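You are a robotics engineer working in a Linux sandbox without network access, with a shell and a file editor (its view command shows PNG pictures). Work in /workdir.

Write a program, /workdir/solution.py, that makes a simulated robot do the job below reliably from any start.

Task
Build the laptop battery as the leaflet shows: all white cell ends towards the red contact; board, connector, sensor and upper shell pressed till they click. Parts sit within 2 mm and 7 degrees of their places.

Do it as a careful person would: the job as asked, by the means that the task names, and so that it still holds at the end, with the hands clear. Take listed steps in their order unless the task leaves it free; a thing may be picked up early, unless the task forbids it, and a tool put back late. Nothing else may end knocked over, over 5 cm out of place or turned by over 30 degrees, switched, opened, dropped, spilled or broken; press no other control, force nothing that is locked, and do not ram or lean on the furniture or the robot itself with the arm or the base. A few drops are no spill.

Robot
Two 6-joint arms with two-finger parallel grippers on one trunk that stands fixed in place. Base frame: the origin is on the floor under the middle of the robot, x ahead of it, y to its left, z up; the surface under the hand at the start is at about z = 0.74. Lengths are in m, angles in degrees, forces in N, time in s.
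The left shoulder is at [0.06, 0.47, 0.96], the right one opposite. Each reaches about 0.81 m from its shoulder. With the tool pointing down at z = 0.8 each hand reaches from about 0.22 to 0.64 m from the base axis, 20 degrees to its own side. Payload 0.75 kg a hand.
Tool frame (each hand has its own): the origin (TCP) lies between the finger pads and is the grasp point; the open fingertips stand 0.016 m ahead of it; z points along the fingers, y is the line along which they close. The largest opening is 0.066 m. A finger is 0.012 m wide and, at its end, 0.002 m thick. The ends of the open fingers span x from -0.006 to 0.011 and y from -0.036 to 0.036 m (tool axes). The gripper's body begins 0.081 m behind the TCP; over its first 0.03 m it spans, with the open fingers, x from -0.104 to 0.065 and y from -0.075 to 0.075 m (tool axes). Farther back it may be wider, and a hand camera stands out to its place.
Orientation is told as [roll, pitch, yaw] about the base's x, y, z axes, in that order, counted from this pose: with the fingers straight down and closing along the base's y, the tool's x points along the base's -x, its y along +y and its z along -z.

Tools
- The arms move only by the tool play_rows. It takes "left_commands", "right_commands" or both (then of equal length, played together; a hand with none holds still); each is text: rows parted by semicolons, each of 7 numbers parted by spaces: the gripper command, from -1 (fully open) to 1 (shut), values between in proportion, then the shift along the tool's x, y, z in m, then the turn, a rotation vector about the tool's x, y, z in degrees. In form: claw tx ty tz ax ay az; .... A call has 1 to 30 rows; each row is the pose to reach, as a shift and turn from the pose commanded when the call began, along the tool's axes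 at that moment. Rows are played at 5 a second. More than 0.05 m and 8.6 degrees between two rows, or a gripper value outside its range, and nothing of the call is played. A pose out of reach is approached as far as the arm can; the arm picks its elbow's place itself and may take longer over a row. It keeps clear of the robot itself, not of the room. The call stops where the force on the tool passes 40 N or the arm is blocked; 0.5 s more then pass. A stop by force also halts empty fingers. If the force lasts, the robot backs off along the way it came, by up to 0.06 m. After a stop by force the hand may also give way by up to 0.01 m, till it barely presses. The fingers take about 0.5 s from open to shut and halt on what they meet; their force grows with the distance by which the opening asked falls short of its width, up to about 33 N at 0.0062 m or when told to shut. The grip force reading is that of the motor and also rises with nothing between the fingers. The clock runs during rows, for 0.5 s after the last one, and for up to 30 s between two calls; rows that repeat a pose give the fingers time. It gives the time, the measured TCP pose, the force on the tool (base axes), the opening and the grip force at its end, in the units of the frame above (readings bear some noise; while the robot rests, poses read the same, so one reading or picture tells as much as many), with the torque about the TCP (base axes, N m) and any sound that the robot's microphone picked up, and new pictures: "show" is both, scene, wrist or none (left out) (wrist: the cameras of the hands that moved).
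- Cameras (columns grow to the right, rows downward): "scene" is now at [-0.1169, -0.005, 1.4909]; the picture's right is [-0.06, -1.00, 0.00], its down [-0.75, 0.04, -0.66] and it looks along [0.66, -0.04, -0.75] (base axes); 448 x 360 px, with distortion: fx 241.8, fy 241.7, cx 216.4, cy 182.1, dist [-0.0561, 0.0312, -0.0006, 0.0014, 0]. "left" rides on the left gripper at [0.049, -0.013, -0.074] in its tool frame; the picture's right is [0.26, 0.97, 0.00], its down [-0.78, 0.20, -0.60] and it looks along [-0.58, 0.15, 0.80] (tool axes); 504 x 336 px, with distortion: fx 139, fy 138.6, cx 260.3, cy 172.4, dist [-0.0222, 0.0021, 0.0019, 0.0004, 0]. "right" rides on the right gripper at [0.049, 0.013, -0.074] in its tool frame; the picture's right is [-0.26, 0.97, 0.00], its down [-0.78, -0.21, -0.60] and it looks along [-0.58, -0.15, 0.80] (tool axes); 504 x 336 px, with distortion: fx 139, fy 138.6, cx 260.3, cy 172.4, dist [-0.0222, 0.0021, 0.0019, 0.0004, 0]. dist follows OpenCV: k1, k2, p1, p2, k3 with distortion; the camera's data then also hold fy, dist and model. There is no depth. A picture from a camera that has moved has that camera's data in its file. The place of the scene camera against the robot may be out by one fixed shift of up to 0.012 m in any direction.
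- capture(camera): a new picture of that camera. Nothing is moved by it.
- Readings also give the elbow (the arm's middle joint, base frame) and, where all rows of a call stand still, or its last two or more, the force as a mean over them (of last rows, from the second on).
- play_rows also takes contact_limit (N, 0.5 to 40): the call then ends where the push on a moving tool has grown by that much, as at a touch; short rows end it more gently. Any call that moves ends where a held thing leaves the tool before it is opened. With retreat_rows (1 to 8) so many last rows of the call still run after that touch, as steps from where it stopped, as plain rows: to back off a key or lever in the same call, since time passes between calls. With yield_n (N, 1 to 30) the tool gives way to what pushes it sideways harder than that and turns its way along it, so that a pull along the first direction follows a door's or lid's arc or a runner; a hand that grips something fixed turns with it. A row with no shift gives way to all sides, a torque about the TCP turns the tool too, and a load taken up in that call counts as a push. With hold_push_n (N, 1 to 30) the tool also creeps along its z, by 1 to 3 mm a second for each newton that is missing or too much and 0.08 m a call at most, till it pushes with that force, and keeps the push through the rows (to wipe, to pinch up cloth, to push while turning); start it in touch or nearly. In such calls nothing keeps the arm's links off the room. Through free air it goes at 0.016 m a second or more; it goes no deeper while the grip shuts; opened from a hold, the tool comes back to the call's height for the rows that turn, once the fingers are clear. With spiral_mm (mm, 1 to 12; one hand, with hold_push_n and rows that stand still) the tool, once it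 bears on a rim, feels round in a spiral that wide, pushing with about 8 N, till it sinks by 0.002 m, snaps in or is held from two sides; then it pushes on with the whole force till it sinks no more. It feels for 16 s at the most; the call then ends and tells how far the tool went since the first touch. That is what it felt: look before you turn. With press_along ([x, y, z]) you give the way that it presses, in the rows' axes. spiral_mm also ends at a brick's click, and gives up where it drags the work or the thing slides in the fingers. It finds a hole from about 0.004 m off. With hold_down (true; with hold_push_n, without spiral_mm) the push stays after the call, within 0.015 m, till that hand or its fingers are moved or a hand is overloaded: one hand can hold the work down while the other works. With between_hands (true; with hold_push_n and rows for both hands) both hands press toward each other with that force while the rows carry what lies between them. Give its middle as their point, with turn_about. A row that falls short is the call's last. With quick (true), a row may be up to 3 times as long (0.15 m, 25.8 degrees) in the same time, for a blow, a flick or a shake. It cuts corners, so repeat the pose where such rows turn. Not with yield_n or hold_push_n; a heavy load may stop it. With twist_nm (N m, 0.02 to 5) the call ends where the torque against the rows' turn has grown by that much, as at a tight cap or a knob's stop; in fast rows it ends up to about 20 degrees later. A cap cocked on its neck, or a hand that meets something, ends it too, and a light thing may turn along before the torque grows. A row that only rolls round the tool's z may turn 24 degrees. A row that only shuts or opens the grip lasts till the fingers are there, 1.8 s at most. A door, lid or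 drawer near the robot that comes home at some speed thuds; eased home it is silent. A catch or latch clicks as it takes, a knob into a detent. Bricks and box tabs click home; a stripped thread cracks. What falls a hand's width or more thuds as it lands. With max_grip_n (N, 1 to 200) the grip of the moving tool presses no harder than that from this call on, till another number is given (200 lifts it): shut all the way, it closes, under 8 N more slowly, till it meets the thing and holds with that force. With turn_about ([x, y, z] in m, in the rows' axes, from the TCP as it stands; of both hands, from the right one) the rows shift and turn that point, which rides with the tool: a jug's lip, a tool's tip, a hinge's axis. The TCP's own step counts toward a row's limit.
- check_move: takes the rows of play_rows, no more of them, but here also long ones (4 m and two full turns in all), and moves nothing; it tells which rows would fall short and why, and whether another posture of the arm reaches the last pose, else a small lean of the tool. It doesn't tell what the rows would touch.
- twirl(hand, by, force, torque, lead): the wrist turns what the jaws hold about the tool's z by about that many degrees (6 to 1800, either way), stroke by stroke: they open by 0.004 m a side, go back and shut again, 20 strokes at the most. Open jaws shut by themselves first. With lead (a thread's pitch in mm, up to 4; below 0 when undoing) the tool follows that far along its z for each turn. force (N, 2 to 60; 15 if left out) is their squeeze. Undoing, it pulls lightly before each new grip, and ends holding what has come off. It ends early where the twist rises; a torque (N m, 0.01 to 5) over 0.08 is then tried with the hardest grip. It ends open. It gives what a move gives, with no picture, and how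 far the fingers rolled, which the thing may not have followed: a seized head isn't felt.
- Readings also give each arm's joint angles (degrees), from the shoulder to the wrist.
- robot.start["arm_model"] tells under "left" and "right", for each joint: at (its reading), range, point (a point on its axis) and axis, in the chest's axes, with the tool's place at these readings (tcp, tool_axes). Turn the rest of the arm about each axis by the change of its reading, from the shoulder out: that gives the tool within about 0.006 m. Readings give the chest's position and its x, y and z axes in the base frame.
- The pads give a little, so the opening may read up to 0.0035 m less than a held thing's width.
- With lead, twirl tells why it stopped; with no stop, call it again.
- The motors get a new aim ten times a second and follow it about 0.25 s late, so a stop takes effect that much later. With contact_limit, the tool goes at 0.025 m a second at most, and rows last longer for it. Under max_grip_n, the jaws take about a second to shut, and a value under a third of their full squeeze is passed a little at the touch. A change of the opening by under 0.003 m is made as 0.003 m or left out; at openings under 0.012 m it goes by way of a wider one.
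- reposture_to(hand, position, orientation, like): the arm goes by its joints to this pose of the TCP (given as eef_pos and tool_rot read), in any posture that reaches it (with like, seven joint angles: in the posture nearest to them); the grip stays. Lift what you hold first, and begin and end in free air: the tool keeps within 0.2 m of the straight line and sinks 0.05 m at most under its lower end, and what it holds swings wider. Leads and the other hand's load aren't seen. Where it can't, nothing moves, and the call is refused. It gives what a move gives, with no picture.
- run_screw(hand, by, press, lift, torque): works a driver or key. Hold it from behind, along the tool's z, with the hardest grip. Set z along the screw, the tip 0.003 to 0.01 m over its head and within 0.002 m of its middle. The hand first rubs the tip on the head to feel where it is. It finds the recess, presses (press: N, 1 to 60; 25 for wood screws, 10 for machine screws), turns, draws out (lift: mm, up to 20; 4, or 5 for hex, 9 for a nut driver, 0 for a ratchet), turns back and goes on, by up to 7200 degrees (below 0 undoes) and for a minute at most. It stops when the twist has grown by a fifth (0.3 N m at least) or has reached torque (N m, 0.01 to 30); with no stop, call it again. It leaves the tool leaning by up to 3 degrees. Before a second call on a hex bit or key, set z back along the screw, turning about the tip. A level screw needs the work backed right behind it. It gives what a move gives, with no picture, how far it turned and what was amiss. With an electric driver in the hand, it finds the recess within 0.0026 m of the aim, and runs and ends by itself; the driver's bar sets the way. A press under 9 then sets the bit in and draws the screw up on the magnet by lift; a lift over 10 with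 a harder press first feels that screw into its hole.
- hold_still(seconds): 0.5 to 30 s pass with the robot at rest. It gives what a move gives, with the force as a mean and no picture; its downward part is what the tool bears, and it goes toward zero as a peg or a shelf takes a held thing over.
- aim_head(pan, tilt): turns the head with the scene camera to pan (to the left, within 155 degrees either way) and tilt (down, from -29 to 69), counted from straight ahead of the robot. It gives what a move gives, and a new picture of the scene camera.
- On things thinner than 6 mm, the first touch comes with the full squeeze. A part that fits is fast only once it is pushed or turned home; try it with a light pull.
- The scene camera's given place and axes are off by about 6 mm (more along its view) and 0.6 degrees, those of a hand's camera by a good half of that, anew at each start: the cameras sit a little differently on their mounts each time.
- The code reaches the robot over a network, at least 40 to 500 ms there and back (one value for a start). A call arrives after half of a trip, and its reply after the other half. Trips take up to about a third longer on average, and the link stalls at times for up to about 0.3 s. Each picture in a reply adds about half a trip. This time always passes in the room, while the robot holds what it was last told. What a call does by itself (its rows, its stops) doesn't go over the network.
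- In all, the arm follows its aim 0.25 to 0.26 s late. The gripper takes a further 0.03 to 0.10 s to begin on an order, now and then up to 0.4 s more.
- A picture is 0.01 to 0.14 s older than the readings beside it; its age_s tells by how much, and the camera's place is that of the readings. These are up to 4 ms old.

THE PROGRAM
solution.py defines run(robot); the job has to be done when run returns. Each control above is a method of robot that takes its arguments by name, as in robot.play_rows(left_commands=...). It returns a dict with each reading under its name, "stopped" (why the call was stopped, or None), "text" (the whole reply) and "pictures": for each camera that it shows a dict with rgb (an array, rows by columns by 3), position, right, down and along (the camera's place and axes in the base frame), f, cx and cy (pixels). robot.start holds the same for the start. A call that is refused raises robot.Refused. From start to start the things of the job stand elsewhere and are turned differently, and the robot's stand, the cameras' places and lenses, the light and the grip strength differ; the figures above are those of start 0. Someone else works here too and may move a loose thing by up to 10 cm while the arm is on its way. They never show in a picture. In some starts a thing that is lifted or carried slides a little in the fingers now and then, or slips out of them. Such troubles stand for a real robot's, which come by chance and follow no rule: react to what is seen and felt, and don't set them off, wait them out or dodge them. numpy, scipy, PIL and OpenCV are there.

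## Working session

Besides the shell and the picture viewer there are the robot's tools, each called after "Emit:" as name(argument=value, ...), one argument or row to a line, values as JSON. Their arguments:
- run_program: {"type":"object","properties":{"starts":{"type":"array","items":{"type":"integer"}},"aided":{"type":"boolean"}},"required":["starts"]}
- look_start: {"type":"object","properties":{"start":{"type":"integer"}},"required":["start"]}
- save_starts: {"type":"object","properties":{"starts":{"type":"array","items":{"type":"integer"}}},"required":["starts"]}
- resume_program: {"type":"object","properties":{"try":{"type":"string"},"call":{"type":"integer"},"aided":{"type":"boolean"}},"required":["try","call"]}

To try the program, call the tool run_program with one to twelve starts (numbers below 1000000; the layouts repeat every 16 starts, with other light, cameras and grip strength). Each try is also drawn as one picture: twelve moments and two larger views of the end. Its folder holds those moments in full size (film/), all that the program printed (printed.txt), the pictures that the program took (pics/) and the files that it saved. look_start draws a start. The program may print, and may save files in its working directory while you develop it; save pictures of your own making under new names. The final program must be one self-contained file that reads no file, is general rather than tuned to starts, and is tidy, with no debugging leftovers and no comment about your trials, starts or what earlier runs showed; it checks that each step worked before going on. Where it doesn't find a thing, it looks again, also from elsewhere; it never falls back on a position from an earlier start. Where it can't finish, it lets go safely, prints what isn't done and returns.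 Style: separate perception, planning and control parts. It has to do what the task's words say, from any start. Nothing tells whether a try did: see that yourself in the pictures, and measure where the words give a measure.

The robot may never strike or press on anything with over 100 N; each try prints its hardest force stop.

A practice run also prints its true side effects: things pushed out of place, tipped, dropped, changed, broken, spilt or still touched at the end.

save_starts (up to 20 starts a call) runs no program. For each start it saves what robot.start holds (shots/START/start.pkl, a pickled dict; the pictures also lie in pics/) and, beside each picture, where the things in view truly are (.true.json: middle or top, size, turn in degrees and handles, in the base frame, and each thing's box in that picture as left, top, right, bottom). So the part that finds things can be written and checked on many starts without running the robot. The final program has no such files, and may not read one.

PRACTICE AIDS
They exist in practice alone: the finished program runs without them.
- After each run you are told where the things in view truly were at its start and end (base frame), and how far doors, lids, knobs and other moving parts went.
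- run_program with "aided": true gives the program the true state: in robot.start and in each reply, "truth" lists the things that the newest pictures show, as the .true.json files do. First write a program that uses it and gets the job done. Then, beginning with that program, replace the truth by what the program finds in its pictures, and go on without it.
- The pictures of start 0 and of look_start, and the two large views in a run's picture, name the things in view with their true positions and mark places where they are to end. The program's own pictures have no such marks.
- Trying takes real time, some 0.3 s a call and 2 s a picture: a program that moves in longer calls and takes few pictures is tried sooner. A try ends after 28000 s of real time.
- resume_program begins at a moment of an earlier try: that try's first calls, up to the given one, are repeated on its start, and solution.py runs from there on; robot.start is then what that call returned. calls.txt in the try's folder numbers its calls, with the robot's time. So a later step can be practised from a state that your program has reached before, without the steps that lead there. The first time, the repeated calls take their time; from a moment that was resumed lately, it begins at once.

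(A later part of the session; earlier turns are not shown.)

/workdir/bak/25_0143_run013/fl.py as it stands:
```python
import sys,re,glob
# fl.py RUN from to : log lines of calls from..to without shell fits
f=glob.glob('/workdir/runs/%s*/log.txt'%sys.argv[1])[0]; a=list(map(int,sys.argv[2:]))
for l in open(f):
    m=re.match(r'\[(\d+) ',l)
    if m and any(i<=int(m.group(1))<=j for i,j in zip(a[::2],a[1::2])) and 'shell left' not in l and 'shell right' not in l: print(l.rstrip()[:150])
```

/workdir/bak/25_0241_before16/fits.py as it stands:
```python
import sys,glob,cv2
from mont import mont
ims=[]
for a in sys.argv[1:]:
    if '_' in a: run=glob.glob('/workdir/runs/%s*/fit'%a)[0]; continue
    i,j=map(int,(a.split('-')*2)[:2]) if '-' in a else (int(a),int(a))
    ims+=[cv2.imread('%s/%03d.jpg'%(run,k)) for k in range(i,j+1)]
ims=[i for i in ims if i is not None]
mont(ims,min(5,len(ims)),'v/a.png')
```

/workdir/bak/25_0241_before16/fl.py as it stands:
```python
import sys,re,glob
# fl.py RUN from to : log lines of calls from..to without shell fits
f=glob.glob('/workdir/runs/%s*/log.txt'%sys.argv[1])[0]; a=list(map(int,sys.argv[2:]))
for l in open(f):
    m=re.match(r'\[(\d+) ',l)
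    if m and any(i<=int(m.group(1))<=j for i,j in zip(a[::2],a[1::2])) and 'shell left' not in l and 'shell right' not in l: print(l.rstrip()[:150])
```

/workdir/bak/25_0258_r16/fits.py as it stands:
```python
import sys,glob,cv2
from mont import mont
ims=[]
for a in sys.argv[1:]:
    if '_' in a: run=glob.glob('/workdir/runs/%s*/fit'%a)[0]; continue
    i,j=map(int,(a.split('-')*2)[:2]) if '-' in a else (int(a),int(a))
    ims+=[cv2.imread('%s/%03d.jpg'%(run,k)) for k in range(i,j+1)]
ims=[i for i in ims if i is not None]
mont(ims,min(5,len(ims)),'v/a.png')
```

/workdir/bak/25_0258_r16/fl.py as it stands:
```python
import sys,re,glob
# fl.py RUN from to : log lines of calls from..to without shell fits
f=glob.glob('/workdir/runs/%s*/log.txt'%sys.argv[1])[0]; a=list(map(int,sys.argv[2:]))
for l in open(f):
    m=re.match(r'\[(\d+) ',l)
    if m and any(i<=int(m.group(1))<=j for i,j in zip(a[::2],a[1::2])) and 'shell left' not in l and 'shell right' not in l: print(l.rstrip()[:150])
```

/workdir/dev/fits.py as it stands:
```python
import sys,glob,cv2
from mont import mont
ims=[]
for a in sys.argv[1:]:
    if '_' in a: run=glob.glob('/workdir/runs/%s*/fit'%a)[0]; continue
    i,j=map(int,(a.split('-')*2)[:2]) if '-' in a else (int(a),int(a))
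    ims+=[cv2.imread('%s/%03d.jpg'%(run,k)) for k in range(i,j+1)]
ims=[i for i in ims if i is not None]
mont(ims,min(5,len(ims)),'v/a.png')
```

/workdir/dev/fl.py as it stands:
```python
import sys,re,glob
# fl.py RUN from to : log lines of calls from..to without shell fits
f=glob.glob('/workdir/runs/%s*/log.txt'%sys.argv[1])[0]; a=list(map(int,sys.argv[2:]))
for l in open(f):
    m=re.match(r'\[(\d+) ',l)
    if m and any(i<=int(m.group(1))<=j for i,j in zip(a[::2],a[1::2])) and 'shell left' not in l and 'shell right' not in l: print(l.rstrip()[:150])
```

```bash
cd /workdir; cat src/g_arm.py src/h_handle.py
```

```text
# ======================================================================================
# Control of one arm
# ======================================================================================

class Trouble(Exception):
    """A step did not go as planned."""


class Arm:
    """Moves one arm so that its tool truly gets where it is wanted, and takes its pictures."""

    def __init__(self, robot, side):
        self.robot, self.side, self.sign = robot, side, 1 if side == "left" else -1
        shoulder = np.add(robot.start["chest position"], robot.start["arm_model"][side]["point"][1])
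        self.chain = Chain(1000 * shoulder)
        self.calibration, self.lag = Calibration(self.chain), Lag()
        self.way, self.opening, self.command = np.zeros(6), OPEN, None
        self.gain, self.clicks, self.mishaps = 1.0, 0, []
        self.read(robot.start)
        self.mount = inv(self.told) @ View(robot.start["pictures"][side]).told

    def read(self, reply):
        turned = Rotation.from_euler("xyz", reply[self.side + "_tool_rot"], degrees=True).as_matrix()
        self.told = pose(turned, 1000 * np.array(reply[self.side + "_eef_pos"])) @ DOWN
        self.q = self.chain.inverse(self.told)
        self.gap = 1000 * reply[self.side + "_finger_gap"]
        self.force = np.linalg.norm(reply[self.side + "_wrist_force"])
        self.calibration.move_to(self.q)
        self.clicks += bool(re.search("heard.*(snap|click)", reply["text"]))
        self.reply = reply

    @property
    def tool(self):
        return self.calibration.tool(self.q)

    def solids(self):
        return fingers(self.tool, self.gap) + [(BODY, self.tool)]

    def anchor(self):
        """Rows count from the commanded pose, which is known only after a move to a given pose."""
        for _ in range(4):
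            command = self.chain.forward(self.chain.limited(self.q + self.lag.expected(self.q, np.zeros(6))))
            angles = Rotation.from_matrix((command @ DOWN)[:3, :3]).as_euler("xyz", degrees=True)
            try:
                self.read(self.robot.reposture_to(hand=self.side, position=command[:3, 3] / 1000, orientation=angles,
                                                  like=self.reply[self.side + "_joint angles"]))
                self.command, self.way = command, np.zeros(6)
                return
            except self.robot.Refused:
                note("ANCHOR REFUSED")  #dev
                self.play([shift((10, 0, 12) @ self.told[:3, :3])])
        raise Trouble("the %s arm cannot get free" % self.side)

    def play(self, steps, **extra):
        rows = ";".join("%.4f %.6f %.6f %.6f %.4f %.4f %.4f" % (1 - 2 * self.opening / OPEN, *v[:3] / 1000, *v[3:])
                        for v in map(to_vector, steps))
        try:
            self.read(self.robot.play_rows(**{self.side + "_commands": rows}, **extra))
        except self.robot.Refused as refusal:
            raise Trouble("a move of the %s arm was refused: %s" % (self.side, refusal))

    def commands(self, postures):
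        """Commanded poses, near enough to each other, that make up for sag and friction."""
        poses, last = [self.command], self.q
        for q in postures:
            self.way = np.where(abs(q - last) > 0.04, np.sign(q - last), self.way)
            goal = self.chain.limited(q + self.lag.expected(q, self.way))
            poses += between(poses[-1], self.chain.forward(goal), 48, 8.4)
            last = q
        return poses[1:]

    def run(self, postures, rest=1, free=True, show=False):
        """Pass through joint postures. In free air, the rest of the lag is learnt."""
        if self.command is None:
            self.anchor()
        start, poses = self.q, self.commands(postures)
        poses += [poses[-1] if poses else self.command] * (rest + show)
        while poses:
            now, poses = poses[:20], poses[20:]
            self.play(inv(self.command) @ now, **{"show": "wrist"} if show and not poses else {})
            self.command = now[-1]
            trace_call(self, free)  #dev
            if self.reply["stopped"] or "out of reach" in self.reply["text"]:
                self.command, free = None, False
                if self.reply["stopped"] or poses or distance(self.told, now[-1])[0] > 25:
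                    self.mishaps.append(self.tool)
                    raise Trouble("the %s arm was stopped" % self.side)
        if free and len(postures):
            self.lag.learn(self.q, self.way, self.chain.inverse(self.command) - self.q, abs(self.q - start).max())
        return self.view() if show else None

    def view(self):
        picture = self.reply["pictures"].get(self.side) or self.robot.capture(camera=self.side)["pictures"][self.side]
        view = View(picture, self.gain)
        view.arm, view.q, view.gap = self, self.q, self.gap
        trace_view(view)  #dev
        return self.place(view)

    def place(self, view):
        """Give one of this arm's pictures its pose, by what is now known of the arm."""
        self.calibration.move_to(view.q)
        view.tool = self.calibration.tool(view.q)
        view.pose = view.tool @ self.mount
        return view

    def move(self, goal, step=30.0, **how):
        return self.run(self.calibration.posture(np.array(between(self.tool, goal, step))), **how)

    def bear(self, goal, force, rows=2, **how):
        """Aim for a pose and, as far as something is in the way, push on it with a force."""
        q = self.calibration.posture(goal)
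        start = self.q if self.command is None else self.chain.inverse(self.command) - self.lag.expected(self.q, self.way)
        end = q + self.chain.give(q, force)
        return self.run(start + np.linspace(0, 1, rows + 1)[1:, None] * (end - start), free=False, **how)

    def relax(self):
        """Stay in place and push on nothing."""
        self.way = np.zeros(6)
        self.run([self.q], free=False)

    def miss(self, goal, point=TIP):
        """From where a point of the tool is to where it would be at the goal."""
        return (goal @ point)[:3, 3] - (self.tool @ point)[:3, 3]

    def settle(self, goal, tolerance=0.8, point=TIP, tries=4):
        """The joints stick and slip, so a pose is approached again until it is met."""
        for _ in range(tries):
            if np.linalg.norm(self.miss(goal, point) / tolerance) < 1:
                return
            self.move(goal)

    def grip(self, opening, rest=3, show=False):
        self.opening = opening
        return self.run([], rest, show=show)
# ======================================================================================
# Control: looking round, and handling parts
# ======================================================================================

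class Rig:
    """Both arms and the bench, with the moves through free air and the looks at the table."""

    def __init__(self, robot):
        self.robot, self.bench = robot, Bench()
        self.arms = [Arm(robot, "left"), Arm(robot, "right")]
        self.planner = Planner(self.bench, self.arms)

    def travel(self, arm, goal, **how):
        return arm.run(self.planner.route(arm, goal), **how)

    @staticmethod
    def parked(arm):
        return pointing([300, 380 * arm.sign, 1000], -30 * arm.sign)

    def park(self, arm):
        if distance(arm.tool, self.parked(arm))[0] > 40:
            self.travel(arm, self.parked(arm))

    def make_way(self, arm):
        self.park(self.planner.other(arm))

    def scene(self):
        return View(self.robot.capture(camera="scene")["pictures"]["scene"])

    def get_ready(self):
        """Find the lower shell, learn how the hands and their cameras truly sit, and find the parts."""
        bench = self.bench
        for arm in self.arms:
            self.park(arm)
        scene = self.scene()
        score, bench.shell = find_shell(scene)
        for pan in 0, 25, -25:
            if score < 0.6:
                scene = View(self.robot.aim_head(pan=pan, tilt=52)["pictures"]["scene"])
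                score, bench.shell = find_shell(scene)
        if score < 0.6:
            raise Trouble("the lower shell is not to be seen")
        scene.rgb *= table_gain(scene, bench.shell)
        views = []
        for arm in self.arms:
            wide = self.look_over(arm)
            arm.gain = np.median([table_gain(view, bench.shell) for view in wide], 0)
            for view in wide:
                view.rgb *= arm.gain
            views += wide + self.calibrate(arm)
            self.park(arm)
        bench.take_stock([view.arm.place(view) for view in views] + [scene], KINDS, True)

    def look_over(self, arm):
        spots = (320, 400), (480, 400), (470, 170), (320, 90)
        return [self.travel(arm, pointing([x, y * arm.sign, 950]), show=True) for x, y in spots]

    def calibrate(self, arm):
        views = []
        for seed in range(3):
            fresh = []
            for goal, opening in zip(self.planner.sights(arm, seed), (OPEN, OPEN, 36, OPEN, 36)):
                arm.opening = opening
                fresh.append(self.travel(arm, goal, show=True))
            calibrate_camera(arm, fresh[:4])
            views += fresh
            missed = [view for k, view in enumerate(fresh) if not self.bench.register(view, k < 3)]
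            if sum(not self.bench.register(view) for view in missed) <= 1:
                note("calibrated", arm.side, arm.calibration.x[:15])  #dev
                return views
        raise Trouble("the %s hand's camera does not make out the lower shell" % arm.side)

    def search(self, kind, everywhere):
        """Look closely where a part was last seen and, if need be, over the whole table."""
        bench, views, spots = self.bench, [], self.bench.last_seen.get(kind, [])[:1]
        for arm in self.arms:
            goals = [goal for spot in spots for goal in self.planner.closer_sights(arm, spot)]
            if goals or everywhere or not spots:
                self.make_way(arm)
                arm.opening = OPEN
                views += [self.travel(arm, goal, show=True) for goal in goals]
                views += self.look_over(arm) if everywhere or not spots else []
                self.park(arm)
        scene = self.scene()
        scene.rgb *= table_gain(scene, bench.shell)
        bench.take_stock(views + [scene], [kind], False)


class Handler:
    """Picks parts up, passes them on and sets them down. A step ends early, with nothing amiss,
    where a closer look shows that it has to be planned anew."""

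    ROUGH, NEAR = np.array([6, 6, 4, 5, 5, 7.0]), np.array([2, 2, 2, 1.5, 1.5, 2])
    SLIPPED, STEADY = np.array([1.5, 0.3, 1.0, 2, 3, 1.2]), np.array([0.5, 0.2, 0.4, 1, 1.2, 0.6])

    def __init__(self, rig):
        self.rig, self.bench, self.planner = rig, rig.bench, rig.planner

    def watch(self, part, view, spread=SLIPPED):
        """See that a part is still in the hand, and how."""
        if part.dropped:
            raise Trouble("the %s has slipped out" % part.kind.name)
        self.bench.locate_held(part, view, spread)

    def sight(self, part, views, spread):
        if not self.bench.locate(part, views, spread):
            self.bench.lose(part)
            raise Trouble("the %s is not where it was seen" % part.kind.name)

    def close_on(self, part, grasp):
        """The last of the way to a part, and the grip."""
        arm, goal = grasp.arm, part.lying @ grasp.tool
        part.tries, part.shaky = part.tries + 1, True
        arm.settle(drawn_back(goal, 11), 1.0)
        arm.move(goal, 5, free=False)
        arm.settle(goal, 1.2, tries=2)
        note("at the grasp", arm.side, arm.miss(goal))  #dev
        if np.linalg.norm(arm.miss(goal)) > 4:
            raise Trouble("the fingers do not get to the %s" % part.kind.name)
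        arm.grip(0, 5)
        note("gap %.1f of %.1f" % (arm.gap, grasp.width))  #dev
        if not max(0.45 * grasp.width, grasp.width - 4) < arm.gap < grasp.width + 0.5:
            raise Trouble("the fingers have not got the %s" % part.kind.name)
        part.grasped(arm, grasp.width)

    def pick(self, part, grasp):
        arm, planned = grasp.arm, part.lying
        if part.tries > 3:
            self.bench.lose(part)
            raise Trouble("the %s cannot be picked up" % part.kind.name)
        part.tries += 1
        self.planner.tried.append(planned @ grasp.tool)
        self.rig.make_way(arm)
        arm.opening = max(spread_for(grasp.width), 30)
        views = [self.rig.travel(arm, drawn_back(planned @ grasp.tool, 45), show=True)]
        self.sight(part, views, self.ROUGH)
        tips = apply(part.lying @ grasp.tool, finger_cloud(arm.opening))
        for other in self.bench.parts:
            if other is not part and other.place is None and clearance(tips, [(other.kind.solid, other.lying)]) < 8:
                self.bench.locate(other, views, self.ROUGH / 2)
        if distance(planned, part.lying)[1] > 25 or np.isinf(
                self.planner.stand_cost(arm, part.lying @ grasp.tool[None], spread_for(grasp.width), part, 0.3)[0]):
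            return self.planner.tried.pop()
        arm.opening, planned = spread_for(grasp.width), part.lying
        views.append(arm.move(drawn_back(planned @ grasp.tool, 15), 15, show=True))
        self.sight(part, views, self.NEAR)
        if distance(planned, part.lying)[1] > 25:
            return self.planner.tried.pop()
        self.close_on(part, grasp)
        self.planner.tried.pop()
        self.watch(part, arm.move(shift(0, 0, 24) @ arm.tool, 8, show=True))

    def hand_over(self, part, giving, taking):
        giver, taker, planned = giving.arm, taking.arm, part.in_hand
        self.rig.park(taker)
        self.watch(part, self.rig.travel(giver, self.planner.meeting(giving, taking) @ giving.tool, show=True))
        if np.greater(distance(planned, part.in_hand), (3, 8)).any():
            return
        part.lying, taker.opening = part.pose, max(spread_for(taking.width), 30)
        self.rig.travel(taker, drawn_back(part.lying @ taking.tool, 70))
        views = []
        for way, spread in (38, [4, 4, 4, 2, 2, 2]), (13, [2, 2, 2, 1.5, 1.5, 1.5]):
            views.append(taker.move(drawn_back(part.lying @ taking.tool, way), 15, show=True))
            self.bench.locate_offered(part, views, spread)
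            if distance(planned, part.in_hand)[1] > 45:
                return taker.move(drawn_back(taker.tool, 60))
            taker.opening = spread_for(taking.width)
        part.regrasps += 1
        self.close_on(part, taking)
        giver.grip(spread_for(giving.width))
        giver.move(drawn_back(giver.tool, 55), 12)
        self.rig.park(giver)
        self.watch(part, taker.grip(0, 0, show=True))

    def let_go(self, part):
        """Open the fingers, draw them off and see where the part stays."""
        arm = part.holder
        arm.relax()
        part.released()
        arm.grip(loosened(part.kind, part.width))
        arm.move(drawn_back(arm.tool, 12), 4, free=False)
        arm.opening = max(arm.opening, 30)
        return arm.move(drawn_back(arm.tool, 16), 8, show=True)

    def set_down(self, part, taking=None):
        arm = part.holder
        spot = self.planner.stopover(part, Grasp(arm, inv(part.in_hand), part.width), taking)[1]
        if spot is None:
            raise Trouble("there is no room for the %s" % part.kind.name)
        self.rig.make_way(arm)
        self.watch(part, self.rig.travel(arm, shift(0, 0, 22) @ spot @ inv(part.in_hand), show=True))
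        spot = min((spot @ twin for twin in part.kind.twins), key=lambda T: distance(T, part.pose)[1])
        arm.move(shift(0, 0, 4) @ spot @ inv(part.in_hand), 8)
        arm.bear(spot @ inv(part.in_hand), -2.5 * Z, 4)
        part.regrasps += 1
        self.sight(part, [self.let_go(part)], self.NEAR)

    def touch(self, arm, tool):
        """Bring shut fingertips down on something, and give the pose in which they bear on it."""
        arm.settle(shift(0, 0, 7) @ tool, 1.0)
        for depth in 1.5, 4, 7:
            arm.move(shift(0, 0, -depth) @ tool, 3, free=False)
            if arm.miss(shift(0, 0, -depth) @ tool)[2] < -1.2:
                break
        return arm.tool

    def lift_off(self, arm):
        arm.relax()
        arm.move(shift(0, 0, 14) @ arm.tool, 5, free=False)
        arm.opening = 36
        return arm.move(drawn_back(arm.tool, 20), 10, show=True)

    def pull_nearer(self, part):
        """Hook the fingertips behind a part that is too far away to be gripped, and draw it nearer."""
        plan = self.planner.pull(part)
        if not plan:
            self.bench.lose(part)
            raise Trouble("the %s is out of reach" % part.kind.name)
        arm, tool, way, moved = plan
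        note("pull", arm.side, tool[:3, 3], tool[:3, 2], way)  #dev
        self.rig.make_way(arm)
        planned, arm.opening = part.lying, 36
        self.sight(part, [self.rig.travel(arm, drawn_back(shift(0, 0, 12) @ tool, 35), show=True)], self.ROUGH)
        if np.greater(distance(planned, part.lying), (8, 10)).any():
            return
        tool, arm.opening = part.lying @ inv(planned) @ tool, 0
        arm.move(shift(0, 0, 12) @ tool, 12)
        arm.settle(shift(0, 0, 9) @ tool, 1.5)
        arm.move(shift(0, 0, -3) @ tool, 3, free=False)
        arm.bear(shift(way - 4 * Z) @ tool, unit(way) - 0.5 * Z, 18)
        note("pulled", arm.miss(shift(way) @ tool))  #dev
        part.lying = moved
        arm.move(shift(-4 * unit(way)) @ arm.tool, 2, free=False)
        self.sight(part, [self.lift_off(arm)], 1.5 * self.ROUGH)
```

```bash
cd /workdir; ls runs | tail -8; ls runs/016_start48* | head -30; python3 dev/fl.py 016_start48 57 80 | cut -c1-260
```

```text
014_start43
014_start44
014_start45
015_start0
016_start48
016_start50
016_start54
016_start57
calls.pkl
calls.txt
cases.pkl
film
film.png
fit
log.txt
pics
printed.txt
solution.py
st
[57 168]  fit 21 held minus contact agr 0.29 len 151 [-0.7 0.1 -0.0 -1.5 0.1 0.1] share 0.49 [0.0]
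[57 168]    truth held err [-0.1 -0.2 -0.4] tool [-0.2 -0.1 0.4] start off 0.6 tilt 0
[57 168] plan minus contact 0.7 (left,False) [273.9 28.8 769.6]
[58 173]  fit 23 held minus contact agr 0.17 len 151 [-0.2 -0.2 0.4 0.9 -0.1 -0.1] share 0.68 [0.0]
[58 173]    truth held err [0.4 -0.1 -0.5] tool [-0.3 -0.0 0.6] start off 0.3 tilt 10
[59 176]  fit 25 held minus contact agr 0.19 len 153 [0.2 0.1 0.0 -0.7 0.2 0.2] share 0.37 [0.0]
[59 176]    truth held err [0.0 0.3 -0.7] tool [0.1 0.3 0.7] start off 0.7 tilt 9
[61 179] hover toe 11.7 heel 18.6 back 1.5 across -0.2
[62 181] dip toe 2.6 heel 9.6 back 3.4 across 0.7 wanted 2.1
[63 183] slide toe 2.5 heel 9.2 back 0.1 across -0.3
[64 184] heel toe 2.0 heel 6.2 back -0.1 across 0.0
[65 186] level toe 0.4 heel 0.3 back -0.4 across -0.3
[66 187]  fit 27 held minus contact agr 0.18 len 114 [0.1 0.1 -0.1 0.5 0.3 0.3] share 0.21 [0.0]
[66 187]    truth held err [0.3 0.6 -0.4] tool [-0.3 0.6 0.4] start off 0.9 tilt 1
[66 187] down toe -0.5 heel -0.5 back -0.1 across 0.7
[70 194]  fit 29 lying minus contact agr 0.14 len 250 [0.2 2.3 3.4 -0.9 -0.1 -0.5] share 0.27 [0.0]
[70 194]    truth lying err [0.6 2.3 4.5] tool [-0.6 2.2 -4.6] start off 1.1 tilt 0
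[70 194] review minus contact [2.2 -0.2 4.5 2.5 -0.2 4.4] False True
[70 194] plan minus contact 1.0 (left,False) [433.6 57.3 755.5]
[72 202]  fit 30 lying minus contact agr 0.09 len 219 [0.4 -5.8 2.9 -2.7 2.1 -4.2] share 0.48 [0.0]
[72 202]    truth lying err [1.0 -3.4 7.4] tool [1.1 3.6 -7.3] start off 5.1 tilt 0
[73 204]  fit 31 lying minus contact agr 0.09 len 493 [0.6 0.3 0.2 -1.4 0.5 1.0] share 0.48 [0.0]
[73 204]    truth lying err [1.6 -3.1 7.6] tool [1.6 3.3 -7.5] start off 8.2 tilt 0
[76 208] at the grasp left [0.1 0.9 -0.5]
[77 210] gap 0.0 of 4.0
[77 210] TROUBLE the fingers have not got the minus contact
[79 214] plan minus contact 1.0 (left,False) [434.6 51.9 758.6]
```

```bash
cd /workdir; dev/py dev/fits.py 016_start48 27 29 30 31 && echo ok; cat src/d_find.py
```

```text
ok
# ======================================================================================
# Perception: what is known of the things on the table
# ======================================================================================

class Part:
    """One part: loose, held by an arm, or seated in the lower shell."""

    def __init__(self, kind, T):
        self.kind, self.lying = kind, T
        self.holder = self.in_hand = self.width = None
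        self.place, self.clicked, self.confirmed, self.shaky = None, False, False, False
        self.tries = self.regrasps = 0
        self.twins, self.evidence = kind.twins, np.zeros(len(kind.twins))

    @property
    def pose(self):
        return self.holder.tool @ self.in_hand if self.holder else self.lying

    def at_rest(self):
        """Its pose, kept out of the table; contacts and the upper shell never lie askew."""
        kind, T = self.kind, self.lying
        if kind in (*CONTACTS, LID):
            up = T[:3, np.abs(T[2, :3]).argmax()]
            T = about(shift(T[:3, 3]), to_vector(swing(up * np.sign(up[2]), Z))) @ T
        low = T[2, 3] - (kind.half[0] if kind is CELL else kind.half[np.abs(T[2, :3]).argmax()])
        return shift(max(TABLE_Z - low, 0) * Z) @ T

    def toppled(self):
        """How it would lie after falling to either side, if it stands on a narrow side."""
        T, half = self.at_rest(), self.kind.half
        if self.kind in (CELL, LID) or abs(T[2, 0]) > 0.5:
            return []
        height, across = np.abs(T[2, :3]) @ half, unit(T[:3, 0] * (1, 1, 0))
        foot = shift(T[:3, 3] - height * Z)
        return [about(foot @ shift(k * half[0] * across), np.r_[0, 0, 0, 90 * k * np.cross(Z, across)]) @ T for k in (-1, 1)]

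    def reframe(self, spin):
        """Give the part other axes, as one of its symmetries allows."""
        self.lying = self.lying @ spin
        if self.holder:
            self.in_hand = self.in_hand @ spin

    def grasped(self, arm, width):
        """The shutting fingers bring the part in line with themselves."""
        T = inv(arm.tool) @ self.lying
        axes = T[:3, :3]
        if self.kind is CELL:
            across = unit(Y - axes[:, 1] * axes[1, 1])
        else:
            across = axes[:, np.abs(axes[1]).argmax()]
        T = about(shift(T[:3, 3]), to_vector(swing(across * np.sign(across[1]), Y))) @ T
        T[1, 3] = 0
        self.holder, self.in_hand, self.width, self.confirmed, self.tries = arm, T, width, True, 0

    def released(self):
        self.lying, self.holder, self.shaky = self.pose, None, True

    @property
    def dropped(self):
        return self.holder.gap < (0.5 if self.kind is BOARD else 0.45 * self.width)


class Sighting(collections.namedtuple("Sighting", "pose share agreement twins evidence")):
    """A fitted pose, how well tones and edges bear it out, and which other ways round the part may be."""

    @property
    def seen(self):
        return self.share > 0.15 or self.share > -0.3 and self.agreement > 0.15

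    @property
    def score(self):
        return self.share + 2 * self.agreement


def calibrate_camera(arm, views):
    """Find how the camera truly sits on the hand, from the fingers in its pictures."""
    def sight(view):
        return view, lambda x: fingers(view.pose @ inv(arm.mount @ from_vector(x)), view.gap), ()

    fit = Fit([sight(view) for view in views], [3, 3, 9, 0.35, 0.35, 0.35]).search().search((1.6, 0.8), 300).refine()
    trace_fit("mount " + arm.side, fit)  #dev
    arm.mount = arm.mount @ from_vector(fit.x)


class Bench:
    """The lower shell in its nest, which all positions are told against, the parts and the rest."""

    def __init__(self):
        self.shell, self.play, self.clutter = None, np.zeros(3), None
        self.parts, self.decoys, self.last_seen = [], [], {}

    def seat(self, place):
        return self.shell @ place

    def nest(self, play):
        return self.shell @ from_vector([play[0], play[1], 0, 0, 0, play[2]])

    def in_shell(self, part):
        return (np.abs(apply(inv(self.shell), part.pose[:3, 3])[:2]) < (36, 125)).all()

    def solids(self, but=None):
        """What stands in the way of a hand; the shell is told in full for a part that lies in it."""
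        fine = but and not but.holder and self.in_shell(but)
        shell = [(SHELL, self.shell), (NEST, self.shell)] if fine else [(SHELL_SOLID, self.shell)]
        return shell + [(TRUNK, UPRIGHT)] + [(part.kind.solid, part.lying) for part in self.parts
                                             if part is not but and not part.holder]

    def around(self, view, but=None):
        """The bodies that may hide something in a hand's picture, or lie behind it."""
        return view.hand + [(part.kind.shape, part.pose) for part in self.parts if part is not but]

    def liking(self, kind, laid_out, points, on_rest):
        """How likely a part is at some points: near the shell, near where it was, and contacts on their rest."""
        def beyond(spot, radius):
            return (np.linalg.norm((points - spot)[..., :2], axis=-1) - radius).clip(0) / 200

        lost = [beyond(spot, 120).clip(max=0.3) for spot in self.last_seen.get(kind, [])]
        return 0.4 * on_rest * (laid_out and kind in CONTACTS) - beyond(self.shell[:3, 3], 370) - (np.min(lost, 0) if lost else 0)

    def take_stock(self, views, kinds, laid_out):
        """Find the parts that are missing in the list; things that were mistaken for one count less."""
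        listed = [(part.kind.shape, part.pose) for part in self.parts]
        survey = Survey(views, listed + [(SHELL_SOLID, self.shell)]) if laid_out else Survey(
            views, listed, [(SHELL, self.shell), (NEST, self.nest(self.play))])
        for kind in kinds:
            missing, liking = len(kind.places) - len(self.of_kind(kind)), functools.partial(self.liking, kind, laid_out)
            found = [(score - 0.2 * sum(k is kind and distance(T, D)[0] < 15 for k, D in self.decoys), T)
                     for mark in kind.marks[:1 if laid_out else 2] if missing
                     for score, T in survey.find(kind, mark, missing + 5, liking)]
            found.sort(key=lambda one: -one[0])
            note("found", kind.name, [(round(s, 2), *T[:3, 3].round()) for s, T in found[:missing + 4]])  #dev
            for score, T in found:
                others = self.of_kind(kind)
                if score > 0.1 and len(others) < len(kind.places) and all(distance(T, one.pose)[0] > 14 for one in others):
                    self.parts.append(Part(kind, T))
                    self.parts[-1].confirmed, self.parts[-1].shaky = laid_out, not laid_out
        self.clutter = self.clutter or survey.clutter(self.solids())

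    def of_kind(self, kind):
        return [part for part in self.parts if part.kind is kind]

    def register(self, view, wide=False):
        """Correct an arm's calibration by the shell and its nest in one of its pictures."""
        arm = view.arm
        tool, doubt = arm.place(view).tool, arm.calibration.doubt()

        def place(x):
            back = about(tool, -doubt @ x[:6])
            return [(SHELL, back @ self.shell), (NEST, back @ self.nest(self.play + x[6:]))]

        fit = Fit([(view, place, self.around(view))], [1] * 6 + [0.3, 0.3, 0.1], reach=330.0 if wide else 240.0)
        if wide:
            fit.search((6.0, 3.0, 1.6), 4000)
        fit.search((1.6, 0.8), 300).refine()
        trace_fit("shell " + arm.side, fit)  #dev
        if fit.agreement < 0.2 or fit.length < 300:
            return False
        found = np.linalg.solve(doubt, to_vector(inv(from_vector(-doubt @ fit.x[:6]))))
        floor = np.linalg.inv(doubt) * 0.05
        covariance = np.linalg.inv(np.eye(6) + np.linalg.inv(4 * fit.covariance[:6, :6] + floor @ floor.T))
        arm.calibration.learn(found, covariance)
        self.play = (self.play + fit.x[6:]).clip(-1.5, 1.5)
        arm.place(view)
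        return True

    def follow(self, part, views, spread, bodies, tag):
        """Fit bodies(x, twin), of which the first is the part, and weigh which way round it is."""
        def fitted(twin, x=None):
            sights = [(view, lambda x: bodies(x, twin), self.around(view, part) + [(SHELL, self.shell)])
                      for view in views]
            fit = Fit(sights, spread, x)
            (fit.search(swarm=600) if x is None else fit).refine()
            body, *beside = bodies(fit.x, twin)
            evidence, share = likeness(views[-1], body, beside + sights[-1][2], 0.7) or (0.0, 0.0)
            if part.kind is CONNECTOR:
                evidence = pins_seen(views[-1], body[1], beside + sights[-1][2])
            return fit, body[1], evidence, share

        fits = [fitted(UPRIGHT)]
        fits += [fitted(twin, fits[0][0].x) for twin in part.twins[1:]]
        evidence = part.evidence + [evidence for _, _, evidence, _ in fits]
        order = np.argsort(-evidence, kind="stable")
        order = order[evidence[order] > evidence.max() - 150]
        fit, T, _, share = fits[order[0]]
        trace_fit("%s %s" % (tag, part.kind.name), fit, "share %.2f" % share, evidence - evidence.max())  #dev
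        found = Sighting(T, share, fit.agreement, inv(part.twins[order[0]]) @ part.twins[order], evidence[order])
        trace_case(self, part, views, spread, bodies, tag, T, found.seen)  #dev
        return found

    def locate(self, part, views, spread):
        """Fit a part that lies free to pictures of it, and tell whether it is there. It may have fallen over."""
        if part.kind in (*CONTACTS, LID) and not self.in_shell(part):
            spread = np.minimum(spread, (20, 20, 2.5, 1, 1, 20))

        def fitted(start, spread):
            return self.follow(part, views, spread, lambda x, twin: [
                (part.kind.shape, about(shift(start[:3, 3]), x) @ start @ twin)], "lying")

        found = fitted(part.at_rest(), spread)
        for start in part.toppled() if part.shaky and not self.in_shell(part) else ():
            fallen = fitted(start, (6, 6, 2.5, 1, 1, 10))
            if fallen.share > 0.3 and fallen.agreement > found.agreement and fallen.score > found.score + 0.1:
                found = fallen
        if found.seen:
            part.lying, part.twins, part.evidence, part.shaky = found.pose, found.twins, found.evidence, False
            part.lying = part.lying if self.in_shell(part) else part.at_rest()
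        return found.seen

    def locate_held(self, part, view, spread):
        """Fit the way in which a part sits in the fingers; the spread is told at their tips."""
        def bodies(x, twin):
            return [(part.kind.shape, view.tool @ about(TIP, x) @ part.in_hand @ twin)]

        found = self.follow(part, [view], spread, bodies, "held")
        part.in_hand, part.twins, part.evidence = inv(view.tool) @ found.pose, found.twins, found.evidence

    def locate_offered(self, part, views, spread):
        """Where the taking arm, by its own calibration, sees a part that the other hand holds."""
        start = part.lying

        def bodies(x, twin):
            T = about(shift(start[:3, 3]), x[:6]) @ start
            return [(part.kind.shape, T @ twin)] + fingers(T @ inv(about(TIP, x[6:]) @ part.in_hand), part.holder.gap + 1)

        found = self.follow(part, views, np.r_[spread, 0.7, 0.3, 0.7, 2, 2, 1], bodies, "offered")
        part.lying, part.twins, part.evidence = found.pose, found.twins, found.evidence
        part.in_hand = part.in_hand @ min(part.kind.twins, key=lambda twin: distance(start @ twin, part.lying)[1])

    def lose(self, part):
        """Strike a part from the list: it is not where or what it was thought to be."""
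        if part.holder or part.confirmed:
            self.last_seen.setdefault(part.kind, []).insert(0, part.pose[:3, 3])
        self.decoys += [] if part.holder else [(part.kind, part.lying)]
        self.parts.remove(part)
        part.holder = None

    def offset(self, part, place):
        """How far the ends of a part are from where they belong: aside, along and up."""
        seat = self.seat(place)
        ends = np.outer((-1, 1), part.kind.half[1] * Y)
        offsets = [apply(inv(seat) @ part.pose @ spin, ends) - ends for spin in part.kind.alike[:2]]
        return min(offsets, key=np.linalg.norm)
```

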